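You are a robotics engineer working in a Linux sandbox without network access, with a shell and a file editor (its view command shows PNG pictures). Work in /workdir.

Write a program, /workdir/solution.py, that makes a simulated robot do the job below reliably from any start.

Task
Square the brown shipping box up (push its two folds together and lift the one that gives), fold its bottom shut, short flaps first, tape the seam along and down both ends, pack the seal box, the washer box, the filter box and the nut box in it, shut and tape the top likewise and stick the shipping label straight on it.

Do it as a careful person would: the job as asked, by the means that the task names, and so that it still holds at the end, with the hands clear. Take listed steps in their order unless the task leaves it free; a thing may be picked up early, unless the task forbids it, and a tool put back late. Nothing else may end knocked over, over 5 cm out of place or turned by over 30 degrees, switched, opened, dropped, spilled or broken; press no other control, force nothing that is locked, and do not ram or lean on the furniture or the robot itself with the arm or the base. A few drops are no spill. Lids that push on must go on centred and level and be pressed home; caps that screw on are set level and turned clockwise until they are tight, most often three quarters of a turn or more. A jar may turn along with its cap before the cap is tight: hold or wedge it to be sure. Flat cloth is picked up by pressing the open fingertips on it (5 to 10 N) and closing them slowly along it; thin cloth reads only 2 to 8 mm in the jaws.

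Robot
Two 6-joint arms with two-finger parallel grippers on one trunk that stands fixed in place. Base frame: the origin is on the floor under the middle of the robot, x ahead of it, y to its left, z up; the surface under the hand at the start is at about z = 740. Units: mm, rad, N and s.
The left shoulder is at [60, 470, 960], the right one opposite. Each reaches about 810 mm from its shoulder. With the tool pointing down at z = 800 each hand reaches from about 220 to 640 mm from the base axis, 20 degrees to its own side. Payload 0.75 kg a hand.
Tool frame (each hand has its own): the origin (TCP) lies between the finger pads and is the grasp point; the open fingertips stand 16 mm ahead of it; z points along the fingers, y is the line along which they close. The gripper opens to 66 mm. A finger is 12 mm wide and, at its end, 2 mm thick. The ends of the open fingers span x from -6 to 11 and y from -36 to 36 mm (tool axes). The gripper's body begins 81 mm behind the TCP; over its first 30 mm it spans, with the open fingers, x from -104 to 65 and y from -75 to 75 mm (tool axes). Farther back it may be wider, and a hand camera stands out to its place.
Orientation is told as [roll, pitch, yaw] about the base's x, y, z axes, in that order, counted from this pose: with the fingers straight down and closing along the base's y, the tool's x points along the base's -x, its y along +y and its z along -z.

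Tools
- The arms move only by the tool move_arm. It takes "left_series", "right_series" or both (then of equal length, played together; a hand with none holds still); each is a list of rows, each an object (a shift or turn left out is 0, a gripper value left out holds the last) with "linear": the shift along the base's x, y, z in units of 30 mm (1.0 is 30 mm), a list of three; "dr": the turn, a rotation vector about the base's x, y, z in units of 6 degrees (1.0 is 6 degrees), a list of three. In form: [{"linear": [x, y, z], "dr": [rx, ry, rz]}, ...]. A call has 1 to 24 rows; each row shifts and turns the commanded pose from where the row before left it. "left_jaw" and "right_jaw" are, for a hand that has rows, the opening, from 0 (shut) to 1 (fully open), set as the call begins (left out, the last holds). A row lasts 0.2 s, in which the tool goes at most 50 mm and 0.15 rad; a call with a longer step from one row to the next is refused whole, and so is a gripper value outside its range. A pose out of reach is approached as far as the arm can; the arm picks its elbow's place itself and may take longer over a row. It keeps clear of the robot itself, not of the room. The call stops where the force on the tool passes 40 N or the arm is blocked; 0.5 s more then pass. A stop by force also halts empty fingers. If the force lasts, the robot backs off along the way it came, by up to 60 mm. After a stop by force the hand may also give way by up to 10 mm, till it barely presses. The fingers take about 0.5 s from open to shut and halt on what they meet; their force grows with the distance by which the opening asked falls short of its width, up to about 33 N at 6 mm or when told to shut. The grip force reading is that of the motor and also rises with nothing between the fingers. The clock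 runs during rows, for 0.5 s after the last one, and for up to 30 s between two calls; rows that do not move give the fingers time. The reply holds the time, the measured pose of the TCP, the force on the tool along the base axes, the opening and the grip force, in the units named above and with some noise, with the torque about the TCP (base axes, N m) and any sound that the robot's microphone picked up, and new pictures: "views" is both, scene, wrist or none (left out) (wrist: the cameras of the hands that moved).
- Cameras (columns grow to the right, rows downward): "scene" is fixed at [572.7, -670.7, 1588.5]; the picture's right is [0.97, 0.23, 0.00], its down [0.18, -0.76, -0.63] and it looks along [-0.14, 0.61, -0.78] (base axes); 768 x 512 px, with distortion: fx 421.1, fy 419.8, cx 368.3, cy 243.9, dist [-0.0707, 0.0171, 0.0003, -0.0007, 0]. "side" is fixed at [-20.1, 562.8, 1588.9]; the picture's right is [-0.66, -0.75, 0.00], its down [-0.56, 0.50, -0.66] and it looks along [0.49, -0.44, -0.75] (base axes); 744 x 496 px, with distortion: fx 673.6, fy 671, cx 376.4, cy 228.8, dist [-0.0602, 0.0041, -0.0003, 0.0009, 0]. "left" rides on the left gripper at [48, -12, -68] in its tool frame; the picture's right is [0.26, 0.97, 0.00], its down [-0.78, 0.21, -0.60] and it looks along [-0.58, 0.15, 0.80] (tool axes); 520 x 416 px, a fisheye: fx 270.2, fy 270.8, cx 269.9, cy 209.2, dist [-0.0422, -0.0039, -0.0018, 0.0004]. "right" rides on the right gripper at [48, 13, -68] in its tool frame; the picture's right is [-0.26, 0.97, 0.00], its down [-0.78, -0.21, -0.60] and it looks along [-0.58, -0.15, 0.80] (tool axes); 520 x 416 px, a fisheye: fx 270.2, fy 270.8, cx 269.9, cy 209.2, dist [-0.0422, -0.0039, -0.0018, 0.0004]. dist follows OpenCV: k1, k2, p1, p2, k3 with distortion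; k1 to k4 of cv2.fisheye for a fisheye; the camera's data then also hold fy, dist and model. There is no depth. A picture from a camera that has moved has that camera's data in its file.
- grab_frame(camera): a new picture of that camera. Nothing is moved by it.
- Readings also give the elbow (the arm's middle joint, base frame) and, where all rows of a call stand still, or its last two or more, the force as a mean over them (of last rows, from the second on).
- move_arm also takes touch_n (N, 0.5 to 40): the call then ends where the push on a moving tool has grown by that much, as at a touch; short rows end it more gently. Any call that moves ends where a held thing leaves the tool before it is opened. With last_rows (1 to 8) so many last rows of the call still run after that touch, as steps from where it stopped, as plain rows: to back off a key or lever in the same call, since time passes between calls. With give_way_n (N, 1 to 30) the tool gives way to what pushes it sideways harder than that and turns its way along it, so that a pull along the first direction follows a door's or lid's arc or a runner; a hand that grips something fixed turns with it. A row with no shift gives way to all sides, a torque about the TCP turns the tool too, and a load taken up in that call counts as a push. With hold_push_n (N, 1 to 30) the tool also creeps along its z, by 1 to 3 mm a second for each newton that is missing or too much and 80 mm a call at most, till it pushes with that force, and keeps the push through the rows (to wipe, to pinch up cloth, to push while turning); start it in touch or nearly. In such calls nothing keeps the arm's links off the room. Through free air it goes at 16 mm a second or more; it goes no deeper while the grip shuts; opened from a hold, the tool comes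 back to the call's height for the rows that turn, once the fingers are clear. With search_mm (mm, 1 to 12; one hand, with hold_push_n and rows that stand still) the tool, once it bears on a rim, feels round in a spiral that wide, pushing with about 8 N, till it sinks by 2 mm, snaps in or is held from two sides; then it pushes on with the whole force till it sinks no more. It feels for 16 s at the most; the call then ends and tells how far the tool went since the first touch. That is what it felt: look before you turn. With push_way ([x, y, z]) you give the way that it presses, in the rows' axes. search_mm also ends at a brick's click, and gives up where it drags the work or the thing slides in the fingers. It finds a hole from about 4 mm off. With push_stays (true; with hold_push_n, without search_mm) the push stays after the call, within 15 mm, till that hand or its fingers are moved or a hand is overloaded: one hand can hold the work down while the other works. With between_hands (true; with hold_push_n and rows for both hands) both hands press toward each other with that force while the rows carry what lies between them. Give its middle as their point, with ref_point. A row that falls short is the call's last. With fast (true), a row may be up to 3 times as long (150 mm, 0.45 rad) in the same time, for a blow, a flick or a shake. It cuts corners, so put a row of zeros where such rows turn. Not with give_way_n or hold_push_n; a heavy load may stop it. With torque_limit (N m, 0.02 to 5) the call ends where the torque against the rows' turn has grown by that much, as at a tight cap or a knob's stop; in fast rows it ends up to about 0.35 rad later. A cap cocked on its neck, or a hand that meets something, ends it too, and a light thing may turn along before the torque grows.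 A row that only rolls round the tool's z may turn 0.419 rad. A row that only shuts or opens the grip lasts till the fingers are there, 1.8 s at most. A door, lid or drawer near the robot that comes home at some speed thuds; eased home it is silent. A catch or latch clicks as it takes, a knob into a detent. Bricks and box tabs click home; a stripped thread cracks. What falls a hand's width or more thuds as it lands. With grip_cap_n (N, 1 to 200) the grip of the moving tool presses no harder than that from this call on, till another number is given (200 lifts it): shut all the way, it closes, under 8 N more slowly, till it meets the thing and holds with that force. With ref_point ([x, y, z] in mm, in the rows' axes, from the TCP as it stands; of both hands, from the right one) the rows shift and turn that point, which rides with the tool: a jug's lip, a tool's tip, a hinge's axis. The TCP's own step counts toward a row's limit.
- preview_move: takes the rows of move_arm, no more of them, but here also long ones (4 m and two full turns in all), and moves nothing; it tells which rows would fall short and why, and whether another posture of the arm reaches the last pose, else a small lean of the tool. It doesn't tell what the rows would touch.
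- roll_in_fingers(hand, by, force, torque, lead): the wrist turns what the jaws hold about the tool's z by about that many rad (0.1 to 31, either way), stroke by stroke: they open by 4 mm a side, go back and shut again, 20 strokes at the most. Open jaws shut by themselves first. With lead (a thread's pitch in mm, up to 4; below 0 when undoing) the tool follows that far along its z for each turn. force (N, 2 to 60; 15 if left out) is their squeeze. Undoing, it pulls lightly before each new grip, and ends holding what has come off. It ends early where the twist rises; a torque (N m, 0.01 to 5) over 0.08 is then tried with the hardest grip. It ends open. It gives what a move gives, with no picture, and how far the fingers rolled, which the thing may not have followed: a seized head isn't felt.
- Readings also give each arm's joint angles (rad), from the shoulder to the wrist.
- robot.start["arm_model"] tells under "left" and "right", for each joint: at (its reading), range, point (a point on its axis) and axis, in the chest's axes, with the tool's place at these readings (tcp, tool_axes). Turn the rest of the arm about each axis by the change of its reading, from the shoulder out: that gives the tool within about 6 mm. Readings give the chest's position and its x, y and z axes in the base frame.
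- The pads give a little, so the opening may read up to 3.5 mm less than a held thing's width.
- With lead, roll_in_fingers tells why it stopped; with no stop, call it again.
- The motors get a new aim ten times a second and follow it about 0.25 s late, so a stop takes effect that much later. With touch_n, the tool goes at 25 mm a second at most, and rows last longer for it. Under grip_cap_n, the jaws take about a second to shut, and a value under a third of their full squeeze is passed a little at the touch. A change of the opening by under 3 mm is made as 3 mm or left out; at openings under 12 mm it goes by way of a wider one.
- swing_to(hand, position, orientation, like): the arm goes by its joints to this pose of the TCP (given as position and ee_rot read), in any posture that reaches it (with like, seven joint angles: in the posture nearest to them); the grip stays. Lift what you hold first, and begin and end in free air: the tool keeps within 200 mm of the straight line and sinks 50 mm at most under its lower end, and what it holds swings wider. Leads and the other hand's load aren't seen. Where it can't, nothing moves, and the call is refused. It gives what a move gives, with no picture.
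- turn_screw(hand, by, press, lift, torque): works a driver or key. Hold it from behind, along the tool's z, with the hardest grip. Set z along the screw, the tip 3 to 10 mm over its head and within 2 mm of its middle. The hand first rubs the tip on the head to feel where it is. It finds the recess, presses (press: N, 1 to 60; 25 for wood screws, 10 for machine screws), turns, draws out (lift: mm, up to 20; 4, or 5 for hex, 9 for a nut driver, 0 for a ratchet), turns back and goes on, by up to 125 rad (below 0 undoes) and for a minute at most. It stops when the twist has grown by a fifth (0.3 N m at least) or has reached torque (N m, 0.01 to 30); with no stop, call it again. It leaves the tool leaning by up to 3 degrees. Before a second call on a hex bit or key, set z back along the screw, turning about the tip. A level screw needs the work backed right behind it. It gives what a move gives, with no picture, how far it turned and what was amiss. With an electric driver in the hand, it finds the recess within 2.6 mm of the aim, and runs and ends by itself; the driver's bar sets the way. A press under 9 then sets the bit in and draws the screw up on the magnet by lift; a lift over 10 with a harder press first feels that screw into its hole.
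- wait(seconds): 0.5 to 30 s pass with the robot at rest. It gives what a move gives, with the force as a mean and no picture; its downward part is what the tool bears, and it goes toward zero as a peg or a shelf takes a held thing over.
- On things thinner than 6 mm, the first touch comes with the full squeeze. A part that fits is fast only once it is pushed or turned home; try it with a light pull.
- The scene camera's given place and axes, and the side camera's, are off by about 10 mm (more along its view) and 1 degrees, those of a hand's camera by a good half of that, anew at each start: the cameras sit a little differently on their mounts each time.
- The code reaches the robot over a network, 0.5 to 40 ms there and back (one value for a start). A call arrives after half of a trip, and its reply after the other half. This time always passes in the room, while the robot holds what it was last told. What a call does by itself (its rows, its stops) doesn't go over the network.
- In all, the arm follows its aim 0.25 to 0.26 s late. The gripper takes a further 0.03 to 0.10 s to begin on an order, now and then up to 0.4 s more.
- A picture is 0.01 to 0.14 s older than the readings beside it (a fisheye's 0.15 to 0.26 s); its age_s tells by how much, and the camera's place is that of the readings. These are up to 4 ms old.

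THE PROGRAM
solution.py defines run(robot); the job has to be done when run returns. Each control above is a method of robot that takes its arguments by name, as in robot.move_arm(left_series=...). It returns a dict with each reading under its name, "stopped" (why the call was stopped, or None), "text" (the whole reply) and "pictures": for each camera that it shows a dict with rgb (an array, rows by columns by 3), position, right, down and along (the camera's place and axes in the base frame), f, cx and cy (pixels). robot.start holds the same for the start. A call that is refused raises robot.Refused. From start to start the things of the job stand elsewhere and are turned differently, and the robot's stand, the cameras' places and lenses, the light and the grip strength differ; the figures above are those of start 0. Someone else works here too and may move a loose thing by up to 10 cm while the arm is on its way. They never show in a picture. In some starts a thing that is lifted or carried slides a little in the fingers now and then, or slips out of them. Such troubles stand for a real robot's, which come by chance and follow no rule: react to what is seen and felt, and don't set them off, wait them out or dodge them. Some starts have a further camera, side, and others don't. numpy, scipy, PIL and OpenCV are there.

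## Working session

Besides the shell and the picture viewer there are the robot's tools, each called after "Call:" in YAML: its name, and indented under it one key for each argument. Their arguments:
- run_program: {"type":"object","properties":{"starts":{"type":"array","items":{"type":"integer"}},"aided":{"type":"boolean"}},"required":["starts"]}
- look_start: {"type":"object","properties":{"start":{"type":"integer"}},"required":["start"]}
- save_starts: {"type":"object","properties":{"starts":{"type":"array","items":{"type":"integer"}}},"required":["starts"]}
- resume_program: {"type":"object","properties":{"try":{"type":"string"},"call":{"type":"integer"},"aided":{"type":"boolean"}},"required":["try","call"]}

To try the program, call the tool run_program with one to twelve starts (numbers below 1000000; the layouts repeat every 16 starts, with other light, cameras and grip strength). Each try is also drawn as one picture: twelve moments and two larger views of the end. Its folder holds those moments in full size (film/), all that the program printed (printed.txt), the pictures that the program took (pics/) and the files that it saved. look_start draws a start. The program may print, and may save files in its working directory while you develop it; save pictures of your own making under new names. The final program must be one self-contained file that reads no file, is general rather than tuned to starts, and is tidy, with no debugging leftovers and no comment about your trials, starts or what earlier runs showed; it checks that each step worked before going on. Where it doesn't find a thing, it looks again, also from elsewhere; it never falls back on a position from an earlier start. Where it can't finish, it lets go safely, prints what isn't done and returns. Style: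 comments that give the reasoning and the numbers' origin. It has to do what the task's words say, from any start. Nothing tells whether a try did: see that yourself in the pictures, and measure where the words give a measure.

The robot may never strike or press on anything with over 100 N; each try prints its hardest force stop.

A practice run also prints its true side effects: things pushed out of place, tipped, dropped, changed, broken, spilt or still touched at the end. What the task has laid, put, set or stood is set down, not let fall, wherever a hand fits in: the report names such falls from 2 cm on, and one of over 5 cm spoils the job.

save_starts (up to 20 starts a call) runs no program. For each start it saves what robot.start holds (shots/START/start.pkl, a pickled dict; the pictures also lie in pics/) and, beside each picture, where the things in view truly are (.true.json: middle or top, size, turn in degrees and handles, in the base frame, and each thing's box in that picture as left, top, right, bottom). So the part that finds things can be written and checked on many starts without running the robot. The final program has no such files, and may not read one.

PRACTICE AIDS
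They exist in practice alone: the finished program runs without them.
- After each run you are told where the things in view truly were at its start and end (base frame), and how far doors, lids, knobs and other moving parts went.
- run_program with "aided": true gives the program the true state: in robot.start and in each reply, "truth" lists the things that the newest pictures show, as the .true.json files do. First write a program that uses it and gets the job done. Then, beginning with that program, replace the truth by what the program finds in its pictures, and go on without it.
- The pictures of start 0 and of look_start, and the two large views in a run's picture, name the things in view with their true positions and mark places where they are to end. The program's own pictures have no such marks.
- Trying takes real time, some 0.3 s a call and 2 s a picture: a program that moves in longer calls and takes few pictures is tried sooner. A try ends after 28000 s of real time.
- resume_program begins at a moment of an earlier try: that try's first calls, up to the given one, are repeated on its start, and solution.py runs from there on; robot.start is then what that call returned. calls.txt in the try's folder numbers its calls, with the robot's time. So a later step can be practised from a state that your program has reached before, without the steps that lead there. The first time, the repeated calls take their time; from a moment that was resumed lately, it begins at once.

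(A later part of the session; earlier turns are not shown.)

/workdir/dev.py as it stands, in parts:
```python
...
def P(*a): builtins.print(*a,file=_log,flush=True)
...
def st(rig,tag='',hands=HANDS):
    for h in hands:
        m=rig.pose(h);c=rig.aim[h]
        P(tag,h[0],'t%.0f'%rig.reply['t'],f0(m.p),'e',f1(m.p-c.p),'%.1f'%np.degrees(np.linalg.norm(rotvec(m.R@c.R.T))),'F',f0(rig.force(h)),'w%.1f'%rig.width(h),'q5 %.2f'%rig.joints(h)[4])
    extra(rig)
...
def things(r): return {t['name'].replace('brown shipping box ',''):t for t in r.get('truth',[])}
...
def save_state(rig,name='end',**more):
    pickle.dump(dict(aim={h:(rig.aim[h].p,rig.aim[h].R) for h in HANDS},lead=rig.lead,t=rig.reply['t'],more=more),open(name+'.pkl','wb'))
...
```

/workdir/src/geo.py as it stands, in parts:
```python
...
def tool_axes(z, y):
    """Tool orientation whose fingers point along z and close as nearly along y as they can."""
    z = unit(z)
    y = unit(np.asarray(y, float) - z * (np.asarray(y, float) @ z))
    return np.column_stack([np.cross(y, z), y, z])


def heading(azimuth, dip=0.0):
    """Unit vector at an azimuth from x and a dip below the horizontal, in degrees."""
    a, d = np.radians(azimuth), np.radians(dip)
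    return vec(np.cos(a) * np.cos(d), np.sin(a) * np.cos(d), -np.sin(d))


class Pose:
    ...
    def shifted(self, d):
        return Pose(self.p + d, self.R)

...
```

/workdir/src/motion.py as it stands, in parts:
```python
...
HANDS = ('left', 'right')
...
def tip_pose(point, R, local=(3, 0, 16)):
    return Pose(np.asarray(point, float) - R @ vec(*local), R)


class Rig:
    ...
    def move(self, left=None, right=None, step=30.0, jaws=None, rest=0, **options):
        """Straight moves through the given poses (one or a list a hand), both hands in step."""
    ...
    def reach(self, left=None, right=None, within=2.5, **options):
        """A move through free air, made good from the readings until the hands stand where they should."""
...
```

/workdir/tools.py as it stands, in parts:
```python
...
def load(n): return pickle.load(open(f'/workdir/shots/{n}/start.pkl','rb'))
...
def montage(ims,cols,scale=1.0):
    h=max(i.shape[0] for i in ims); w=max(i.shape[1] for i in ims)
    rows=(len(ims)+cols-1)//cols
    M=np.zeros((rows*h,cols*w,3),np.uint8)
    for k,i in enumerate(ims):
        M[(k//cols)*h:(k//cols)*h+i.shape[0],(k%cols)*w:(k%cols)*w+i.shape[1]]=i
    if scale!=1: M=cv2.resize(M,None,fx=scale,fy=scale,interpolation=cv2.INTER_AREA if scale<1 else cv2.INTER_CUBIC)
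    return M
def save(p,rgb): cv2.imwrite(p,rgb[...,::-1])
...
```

```bash
cd /workdir; ./last
```

```text
== 011_start4  (19 calls)
hi l t3 [408 204 866] e [-2.4 3.8 -2.5] 1.3 F [-6 4 1] w50.0 q5 0.81
hi r t3 [406 -227 870] e [-3.5 -2.3 2.4] 2.4 F [1 1 2] w50.0 q5 0.96
   BOX  [410.0, 50.0, 742.0] -90.0 0 lW=2 bW=178 lb=0 bb=0 fb=0 lt=0 bt=0
lo l t6 [410 178 777] e [0.0 0.0 0.0] 0.0 F [2 -1 -5] w50.0 q5 0.60
lo r t6 [410 -234 777] e [0.0 0.0 0.0] 0.0 F [2 0 3] w49.9 q5 0.66
   BOX  [410.0, 50.0, 742.0] -90.0 0 lW=2 bW=178 lb=0 fb=0 bb=0 lt=0 ft=0
touch l t7 [411 176 757] e [1.4 -2.1 3.6] 0.9 F [-1 2 4] w49.9 q5 0.56
touch r t7 [412 -232 761] e [1.7 2.4 6.5] 1.1 F [-4 2 13] w49.7 q5 0.61
   BOX  [410.0, 50.0, 742.0] -90.0 0 lW=2 bW=178 lb=0 fb=0 lt=0 ft=0 bt=0
in r t8 [410 -225 761] e [0.2 -5.3 -0.6] 0.3 F [-5 -4 1] w50.0 q5 0.64
   BOX  [410.0, 50.0, 742.0] -90.0 0 lW=2 bW=178 lb=0 bb=0 fb=0 lt=0 ft=0 bt=0
push r t9 [411 -219 761] e [0.7 -5.3 -0.9] 0.4 F [-6 -4 2] w50.0 q5 0.65
   BOX  [410.0, 50.0, 742.0] -90.0 0 lW=2 bW=178 lb=0 bb=0 fb=0 lt=0 bt=0 ft=0
push r t10 [411 -213 761] e [1.3 -5.9 -1.5] 0.4 F [-7 -5 4] w50.0 q5 0.65
   BOX  [409.0, 54.0, 742.0] -90.0 0 lW=2 bW=178 lb=0 bb=0 fb=0 lt=0 bt=0 ft=0
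push r t11 [414 -211 761] e [3.8 -9.5 -2.1] 0.8 F [-7 -7 4] w49.9 q5 0.66
   BOX  [408.0, 55.0, 742.0] -89.0 0 lW=2 bW=178 lb=0 bb=0 fb=0 lt=0 ft=0 bt=0
push r t12 [414 -209 760] e [4.5 -13.3 -3.8] 1.1 F [-8 -10 2] w50.0 q5 0.67
   BOX  [407.0, 57.0, 743.0] -89.0 1 lW=2 bW=178 lb=0 bb=0 fb=0 lt=0 ft=0 bt=0
arc4 r t13 [412 -209 768] e [2.1 -12.3 -6.3] 1.3 F [5 0 -6] w50.0 q5 0.64
   BOX  [407.0, 58.0, 746.0] -89.0 1 lW=2 bW=178 lb=0 bb=0 fb=0 lt=0 ft=0 bt=0
arc8 r t14 [413 -209 779] e [3.1 -12.5 -6.1] 1.5 F [8 2 -5] w50.0 q5 0.63
   BOX  [408.0, 58.0, 749.0] -89.0 3 lW=2 bW=178 lb=0 bb=0 fb=0 lt=0 ft=0 bt=0
arc16 r t15 [414 -209 800] e [4.1 -13.8 -5.3] 1.4 F [7 -1 -5] w50.0 q5 0.66
   BOX  [409.0, 59.0, 756.0] -89.0 6 lW=2 bW=178 lb=0 bb=0 fb=0 lt=0 ft=0 bt=0
arc25 r t16 [416 -206 822] e [6.2 -16.1 -5.7] 1.6 F [6 -3 -3] w50.0 q5 0.72
   BOX  [409.0, 60.0, 763.0] -89.0 10 lW=2 bW=178 lb=0 bb=0 fb=0 lt=0 ft=0 bt=0
arc40 r t18 [422 -198 853] e [12.0 -27.9 -7.5] 2.3 F [-4 -18 1] w50.4 q5 0.78
   BOX  [412.0, 64.0, 772.0] -88.0 15 lW=2 bW=178 lb=0 bb=0 fb=0 lt=0 ft=0 bt=0
arc60 r t20 [447 -184 892] e [37.1 -53.9 -1.9] 5.9 F [-4 -29 5] w50.0 q5 0.78
   BOX  [423.0, 71.0, 784.0] -84.0 21 lW=2 bW=178 lb=0 bb=0 fb=0 lt=0 ft=0 bt=0
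arc75 r t21 [458 -181 897] e [0.0 0.0 0.0] 0.0 F [4 1 0] w50.0 q5 0.78
   >> stops so far: 1
   >> stopped in row 3 (right hand): the arm was blocked (hand on something outside); the commanded pose is now the measured one
   BOX  [427.0, 73.0, 785.0] -82.0 22 lW=2 bW=178 lb=0 bb=0 fb=0 lt=0 ft=0 bt=0
arc90 r t23 [474 -161 909] e [0.0 0.0 0.0] 0.0 F [5 1 2] w50.0 q5 0.76
   >> stops so far: 2
   >> stopped in row 11 (right hand): the arm was blocked (hand on something outside); the commanded pose is now the measured one
   BOX  [440.0, 91.0, 789.0] -82.0 24 lW=2 bW=178 lb=0 fb=0 bb=0 lt=0 ft=0 bt=0
```

```bash
cd /workdir; cat > solution.py <<'EOF'
import sys
sys.path.insert(0,'/workdir')
from dev import *
def run(robot):
    rig=Rig(robot)
    def show(tag,pic=False,hands=HANDS):
        st(rig,tag,hands); 
        T=things(rig.reply); P('      ',[(k[:6],T[k]['now'],T[k]['centre']) for k in T if k.endswith('wall')])
    RL=tool_axes(heading(-90,60),X); RR=tool_axes(heading(90,82),-X)
    tip=lambda p,R:tip_pose(p,R,(9,0,16))
    rig.move(left=tip([410,200,850],RL),right=tip([410,-230,850],RR),jaws={'left':50,'right':50})
    rig.reach(left=tip([410,178,760],RL),right=tip([410,-240,760],RR))
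    rig.move(left=tip([410,178,735],RL),right=tip([410,-240,741],RR),step=5);show('touch',False,HANDS)
    r=tip([410,-205,746],RR); l=rig.aim['left']
    rig.move(right=r,step=5);show('in')
    for k in range(9):
        r=r.shifted([0,5,1]); l=l.shifted([0,-4,0]); s=rig.move(left=l,right=r,step=5);show('push')
        if s: break
    save_state(rig)
EOF
```

```text
(no output)
```

Call:
run_program:
  starts: [4]
  aided: true

```text
start 4: the program ran to its end; ended at 17 s after 13 calls; force stops 1, the hardest at 40 N; side effects: ct carton is still touched; ct carton left is still touched; ct carton back is still touched; picture: runs/012_start4/film.png
truly, at the start (base frame, mm): brown shipping box middle [410.0, 50.0, 742.0], turned -90.0 degrees; seal box middle [631.0, 421.0, 764.0], turned 150.0 degrees; brown shipping box inside top [365.0, 50.0, 818.0], turned -90.0 degrees; washer box middle [579.0, 336.0, 766.0], turned 145.0 degrees; filter box middle [521.0, 489.0, 763.0], turned 147.0 degrees; nut box middle [468.0, 405.0, 765.0], turned 151.0 degrees; shipping label middle [450.0, -450.0, 821.0], turned -90.0 degrees; brown shipping box back bottom flap middle [321.0, -100.0, 751.0], turned to 0.0 degrees (shut 90.0, open 0.0); brown shipping box back wall middle [410.0, -100.0, 751.0], turned to 178.0 degrees (shut 90.0, open 0.0); brown shipping box front bottom flap middle [321.0, 50.0, 742.0], turned to 0.0 degrees (shut 90.0, open 0.0); brown shipping box left bottom flap middle [325.0, 85.0, 748.0], turned to 0.0 degrees (shut 90.0, open 0.0); brown shipping box back top flap middle [499.0, -100.0, 751.0], turned to 0.0 degrees (shut 90.0, open 0.0); brown shipping box left wall middle [410.0, 85.0, 748.0], turned to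 2.0 degrees (shut 90.0, open 0.0); brown shipping box front top flap middle [499.0, 50.0, 742.0], turned to 0.0 degrees (shut 90.0, open 0.0); brown shipping box left top flap middle [495.0, 85.0, 748.0], turned to 0.0 degrees (shut 90.0, open 0.0); red tape gun middle [410.0, -315.0, 775.0], turned 0.0 degrees
truly, at the end (base frame, mm): brown shipping box middle [422.0, 58.0, 743.0], turned -89.0 degrees; seal box middle [631.0, 421.0, 764.0], turned 150.0 degrees; brown shipping box inside top [377.0, 56.0, 820.0], turned -89.0 degrees; washer box middle [579.0, 336.0, 766.0], turned 145.0 degrees; filter box middle [521.0, 489.0, 763.0], turned 147.0 degrees; nut box middle [468.0, 405.0, 765.0], turned 151.0 degrees; shipping label middle [450.0, -450.0, 821.0], turned -90.0 degrees; brown shipping box right wall middle [426.0, -128.0, 744.0], turned to 2.0 degrees (shut 90.0, open 0.0); brown shipping box left wall middle [421.0, 93.0, 750.0], turned to 2.0 degrees (shut 90.0, open 0.0); red tape gun middle [410.0, -316.0, 775.0], turned -1.0 degrees; brown shipping box left top flap middle [506.0, 94.0, 750.0], turned to 0.0 degrees (shut 90.0, open 0.0); brown shipping box back wall middle [425.0, -92.0, 750.0], turned to 178.0 degrees (shut 90.0, open 0.0); brown shipping box right top flap middle [511.0, -126.0, 744.0], turned to 0.3 degrees (shut 90.0, open 0.0); brown shipping box right bottom flap middle [341.0, -129.0, 744.0], turned to 0.0 degrees (shut 90.0, open 0.0); brown shipping box left bottom flap middle [336.0, 91.0, 750.0], turned to 0.0 degrees (shut 90.0, open 0.0); brown shipping box front top flap middle [511.0, 60.0, 743.0], turned to 0.3 degrees (shut 90.0, open 0.0)
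truly, parts that move: brown shipping box back bottom flap turns from 90 (shut) to 0 (open) degrees: 0 at the start, 0 to 0 on the way, 0 at the end; brown shipping box back wall turns from 90 (shut) to 0 (open) degrees: 178 at the start, 178 to 178 on the way, 178 at the end; brown shipping box front bottom flap turns from 90 (shut) to 0 (open) degrees: 0 at the start, 0 to 0.1 on the way, 0 at the end; brown shipping box left bottom flap turns from 90 (shut) to 0 (open) degrees: 0 at the start, 0 to 0 on the way, 0 at the end; brown shipping box back top flap turns from 90 (shut) to 0 (open) degrees: 0 at the start, 0 to 0 on the way, 0 at the end; brown shipping box left wall turns from 90 (shut) to 0 (open) degrees: 2 at the start, 2 to 2 on the way, 2 at the end; brown shipping box front top flap turns from 90 (shut) to 0 (open) degrees: 0 at the start, 0 to 0.3 on the way, 0.3 at the end; brown shipping box left top flap turns from 90 (shut) to 0 (open) degrees: 0 at the start, 0 to 0 on the way, 0 at the end
```

```bash
cd /workdir; ./last
```

```text
== 012_start4  (13 calls)
touch l t7 [411 177 757] e [1.0 -1.4 3.8] 0.6 F [-4 4 7] w49.7 q5 0.56
touch r t7 [412 -228 764] e [1.7 5.4 5.5] 1.4 F [-0 3 8] w50.2 q5 0.65
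       [('left w', 2.0, [410.0, 85.0, 748.0]), ('back w', 178.0, [410.0, -100.0, 751.0])]
in l t9 [413 178 757] e [2.6 -0.5 3.7] 0.9 F [-3 4 6] w50.0 q5 0.56
in r t9 [415 -208 761] e [4.7 -9.9 -2.5] 0.7 F [-6 -7 4] w50.0 q5 0.70
       [('left w', 2.0, [407.0, 92.0, 750.0]), ('back w', 178.0, [412.0, -93.0, 750.0])]
push l t10 [413 178 757] e [3.4 3.4 3.7] 1.0 F [-6 8 8] w50.0 q5 0.56
push r t10 [415 -208 761] e [5.4 -14.4 -3.4] 1.1 F [-6 -10 2] w50.0 q5 0.71
       [('left w', 2.0, [408.0, 93.0, 750.0]), ('back w', 178.0, [412.0, -92.0, 751.0])]
push l t11 [416 178 757] e [6.1 7.9 3.8] 1.1 F [-6 11 8] w49.9 q5 0.56
push r t11 [418 -207 761] e [7.6 -18.4 -4.0] 1.4 F [-6 -13 1] w50.0 q5 0.72
       [('left w', 2.0, [411.0, 93.0, 750.0]), ('back w', 178.0, [415.0, -92.0, 751.0])]
push l t12 [419 178 757] e [8.8 11.8 3.4] 1.3 F [-7 14 9] w50.0 q5 0.56
push r t12 [419 -207 761] e [9.1 -23.7 -4.8] 1.8 F [-7 -16 4] w50.0 q5 0.73
       [('left w', 2.0, [413.0, 93.0, 750.0]), ('back w', 178.0, [417.0, -92.0, 751.0])]
push l t13 [421 178 757] e [11.3 15.3 3.6] 1.5 F [-9 16 14] w49.9 q5 0.56
push r t13 [421 -207 761] e [11.1 -29.0 -5.8] 2.2 F [-8 -20 3] w50.0 q5 0.74
       [('left w', 2.0, [416.0, 93.0, 750.0]), ('back w', 178.0, [419.0, -92.0, 751.0])]
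push l t14 [423 178 757] e [13.2 19.3 3.7] 1.9 F [-10 20 15] w50.0 q5 0.56
push r t14 [423 -207 761] e [13.1 -33.9 -6.8] 2.6 F [-9 -23 3] w50.0 q5 0.75
       [('left w', 2.0, [418.0, 93.0, 750.0]), ('back w', 178.0, [421.0, -92.0, 751.0])]
push l t15 [424 177 757] e [14.1 23.1 3.5] 1.8 F [-14 23 17] w48.7 q5 0.56
push r t15 [424 -207 761] e [14.3 -38.8 -8.3] 3.0 F [-9 -23 3] w50.0 q5 0.76
       [('left w', 2.0, [419.0, 93.0, 750.0]), ('back w', 178.0, [422.0, -92.0, 751.0])]
push l t16 [426 177 757] e [15.5 27.2 3.5] 2.0 F [-16 27 21] w49.0 q5 0.56
push r t16 [426 -207 761] e [16.1 -43.6 -9.4] 3.5 F [-10 -26 2] w50.0 q5 0.78
       [('left w', 2.0, [420.0, 93.0, 750.0]), ('back w', 178.0, [424.0, -92.0, 751.0])]
push l t17 [426 178 757] e [0.0 0.0 0.0] 0.0 F [-4 2 4] w49.6 q5 0.57
push r t17 [428 -207 760] e [0.0 0.0 0.0] 0.0 F [4 3 2] w50.2 q5 0.78
   >> stops so far: 1, the hardest at 40 N
   >> stopped in row 2 (left hand): the force on the tool passed its limit at 40 N (the readings are from after the stop); the commanded pose is now the measured one
       [('left w', 2.0, [421.0, 93.0, 750.0]), ('back w', 178.0, [425.0, -92.0, 750.0])]
```

```bash
cd /workdir; cat > solution.py <<'EOF'
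import sys
sys.path.insert(0,'/workdir')
from dev import *
def run(robot):
    rig=Rig(robot); pics={}
    def snap(n,c):
        r=robot.grab_frame(camera=c); pics[n]=r['pictures'][c]; st(rig,n,[c])
    # camera 36 deg off the fingers
    R=tool_axes(heading(-50,55),heading(40))
    rig.move(left=tip_pose([330,200,850],R),right=tip_pose([330,-215,850],tool_axes(heading(20,70),heading(110))))
    rig.reach(left=tip_pose([320,150,758],R));snap('a','left')
    R=tool_axes(heading(-80,45),heading(10))
    rig.reach(left=tip_pose([390,175,752],R));snap('b','left')
    rig.reach(right=tip_pose([330,-205,762],tool_axes(heading(20,62),heading(110))));snap('c','right')
    rig.move(right=tip_pose([310,-150,800],tool_axes(heading(30,62),heading(120))))
    rig.reach(right=tip_pose([300,-40,760],tool_axes(heading(35,50),heading(125))));snap('d','right')
    pickle.dump(pics,open('pics.pkl','wb'))
EOF
```

```text
(no output)
```

Call:
run_program:
  starts: [4]

```text
start 4: the program ran to its end; ended at 12 s after 13 calls; force stops 0; side effects: none; picture: runs/013_start4/film.png
truly, at the start (base frame, mm): brown shipping box middle [410.0, 50.0, 742.0], turned -90.0 degrees; seal box middle [631.0, 421.0, 764.0], turned 150.0 degrees; brown shipping box inside top [365.0, 50.0, 818.0], turned -90.0 degrees; washer box middle [579.0, 336.0, 766.0], turned 145.0 degrees; filter box middle [521.0, 489.0, 763.0], turned 147.0 degrees; nut box middle [468.0, 405.0, 765.0], turned 151.0 degrees; shipping label middle [450.0, -450.0, 821.0], turned -90.0 degrees; brown shipping box back bottom flap middle [321.0, -100.0, 751.0], turned to 0.0 degrees (shut 90.0, open 0.0); brown shipping box back wall middle [410.0, -100.0, 751.0], turned to 178.0 degrees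 (shut 90.0, open 0.0); brown shipping box front bottom flap middle [321.0, 50.0, 742.0], turned to 0.0 degrees (shut 90.0, open 0.0); brown shipping box left bottom flap middle [325.0, 85.0, 748.0], turned to 0.0 degrees (shut 90.0, open 0.0); brown shipping box back top flap middle [499.0, -100.0, 751.0], turned to 0.0 degrees (shut 90.0, open 0.0); brown shipping box left wall middle [410.0, 85.0, 748.0], turned to 2.0 degrees (shut 90.0, open 0.0); brown shipping box front top flap middle [499.0, 50.0, 742.0], turned to 0.0 degrees (shut 90.0, open 0.0); brown shipping box left top flap middle [495.0, 85.0, 748.0], turned to 0.0 degrees (shut 90.0, open 0.0); red tape gun middle [410.0, -315.0, 775.0], turned 0.0 degrees
truly, at the end (base frame, mm): brown shipping box middle [410.0, 50.0, 742.0], turned -90.0 degrees; seal box middle [631.0, 421.0, 764.0], turned 150.0 degrees; brown shipping box inside top [365.0, 50.0, 818.0], turned -90.0 degrees; washer box middle [579.0, 336.0, 766.0], turned 145.0 degrees; filter box middle [521.0, 489.0, 763.0], turned 147.0 degrees; nut box middle [468.0, 405.0, 765.0], turned 151.0 degrees; shipping label middle [450.0, -450.0, 821.0], turned -90.0 degrees; brown shipping box back bottom flap middle [321.0, -100.0, 751.0], turned to 0.0 degrees (shut 90.0, open 0.0); brown shipping box front bottom flap middle [321.0, 50.0, 742.0], turned to 0.0 degrees (shut 90.0, open 0.0); brown shipping box right bottom flap middle [325.0, -135.0, 744.0], turned to -0.0 degrees (shut 90.0, open 0.0); brown shipping box left wall middle [410.0, 85.0, 748.0], turned to 2.0 degrees (shut 90.0, open 0.0); brown shipping box left bottom flap middle [325.0, 85.0, 748.0], turned to 0.0 degrees (shut 90.0, open 0.0); brown shipping box back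 wall middle [410.0, -100.0, 751.0], turned to 178.0 degrees (shut 90.0, open 0.0); brown shipping box left top flap middle [495.0, 85.0, 748.0], turned to 0.0 degrees (shut 90.0, open 0.0); brown shipping box front top flap middle [499.0, 50.0, 742.0], turned to 0.0 degrees (shut 90.0, open 0.0); brown shipping box back top flap middle [499.0, -100.0, 751.0], turned to 0.0 degrees (shut 90.0, open 0.0)
truly, parts that move: brown shipping box back bottom flap turns from 90 (shut) to 0 (open) degrees: 0 at the start, 0 to 0 on the way, 0 at the end; brown shipping box back wall turns from 90 (shut) to 0 (open) degrees: 178 at the start, 178 to 178 on the way, 178 at the end; brown shipping box front bottom flap turns from 90 (shut) to 0 (open) degrees: 0 at the start, 0 to 0 on the way, 0 at the end; brown shipping box left bottom flap turns from 90 (shut) to 0 (open) degrees: 0 at the start, 0 to 0 on the way, 0 at the end; brown shipping box back top flap turns from 90 (shut) to 0 (open) degrees: 0 at the start, 0 to 0 on the way, 0 at the end; brown shipping box left wall turns from 90 (shut) to 0 (open) degrees: 2 at the start, 2 to 2 on the way, 2 at the end; brown shipping box front top flap turns from 90 (shut) to 0 (open) degrees: 0 at the start, 0 to 0 on the way, 0 at the end; brown shipping box left top flap turns from 90 (shut) to 0 (open) degrees: 0 at the start, 0 to 0 on the way, 0 at the end
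```

```bash
cd /workdir; ./last; ./py -c "
from tools import *
P=pickle.load(open('runs/013_start4/pics.pkl','rb'))
save('tmp/a.png',montage([P[k]['rgb'][:300][::-1,::-1] for k in 'abcd'],2,1.8))
"
```

```text
== 013_start4  (13 calls)
a l t5 [316 159 773] e [0.0 0.0 0.0] 0.0 F [-3 5 4] w66.0 q5 0.21
   >> left hand out of reach, approached as far as the arm can: row 1 (row 1: joint 4, 6 at its end (1 is at the shoulder); short by 6.0 mm and 0.035 rad)
b l t8 [388 185 763] e [0.0 0.0 0.0] 0.0 F [-2 1 -2] w66.0 q5 0.62
c r t10 [328 -207 778] e [0.0 0.0 0.0] 0.0 F [-3 -4 5] w66.0 q5 0.26
d r t12 [294 -44 772] e [0.0 0.0 0.0] 0.0 F [-1 -4 4] w66.0 q5 0.37
```

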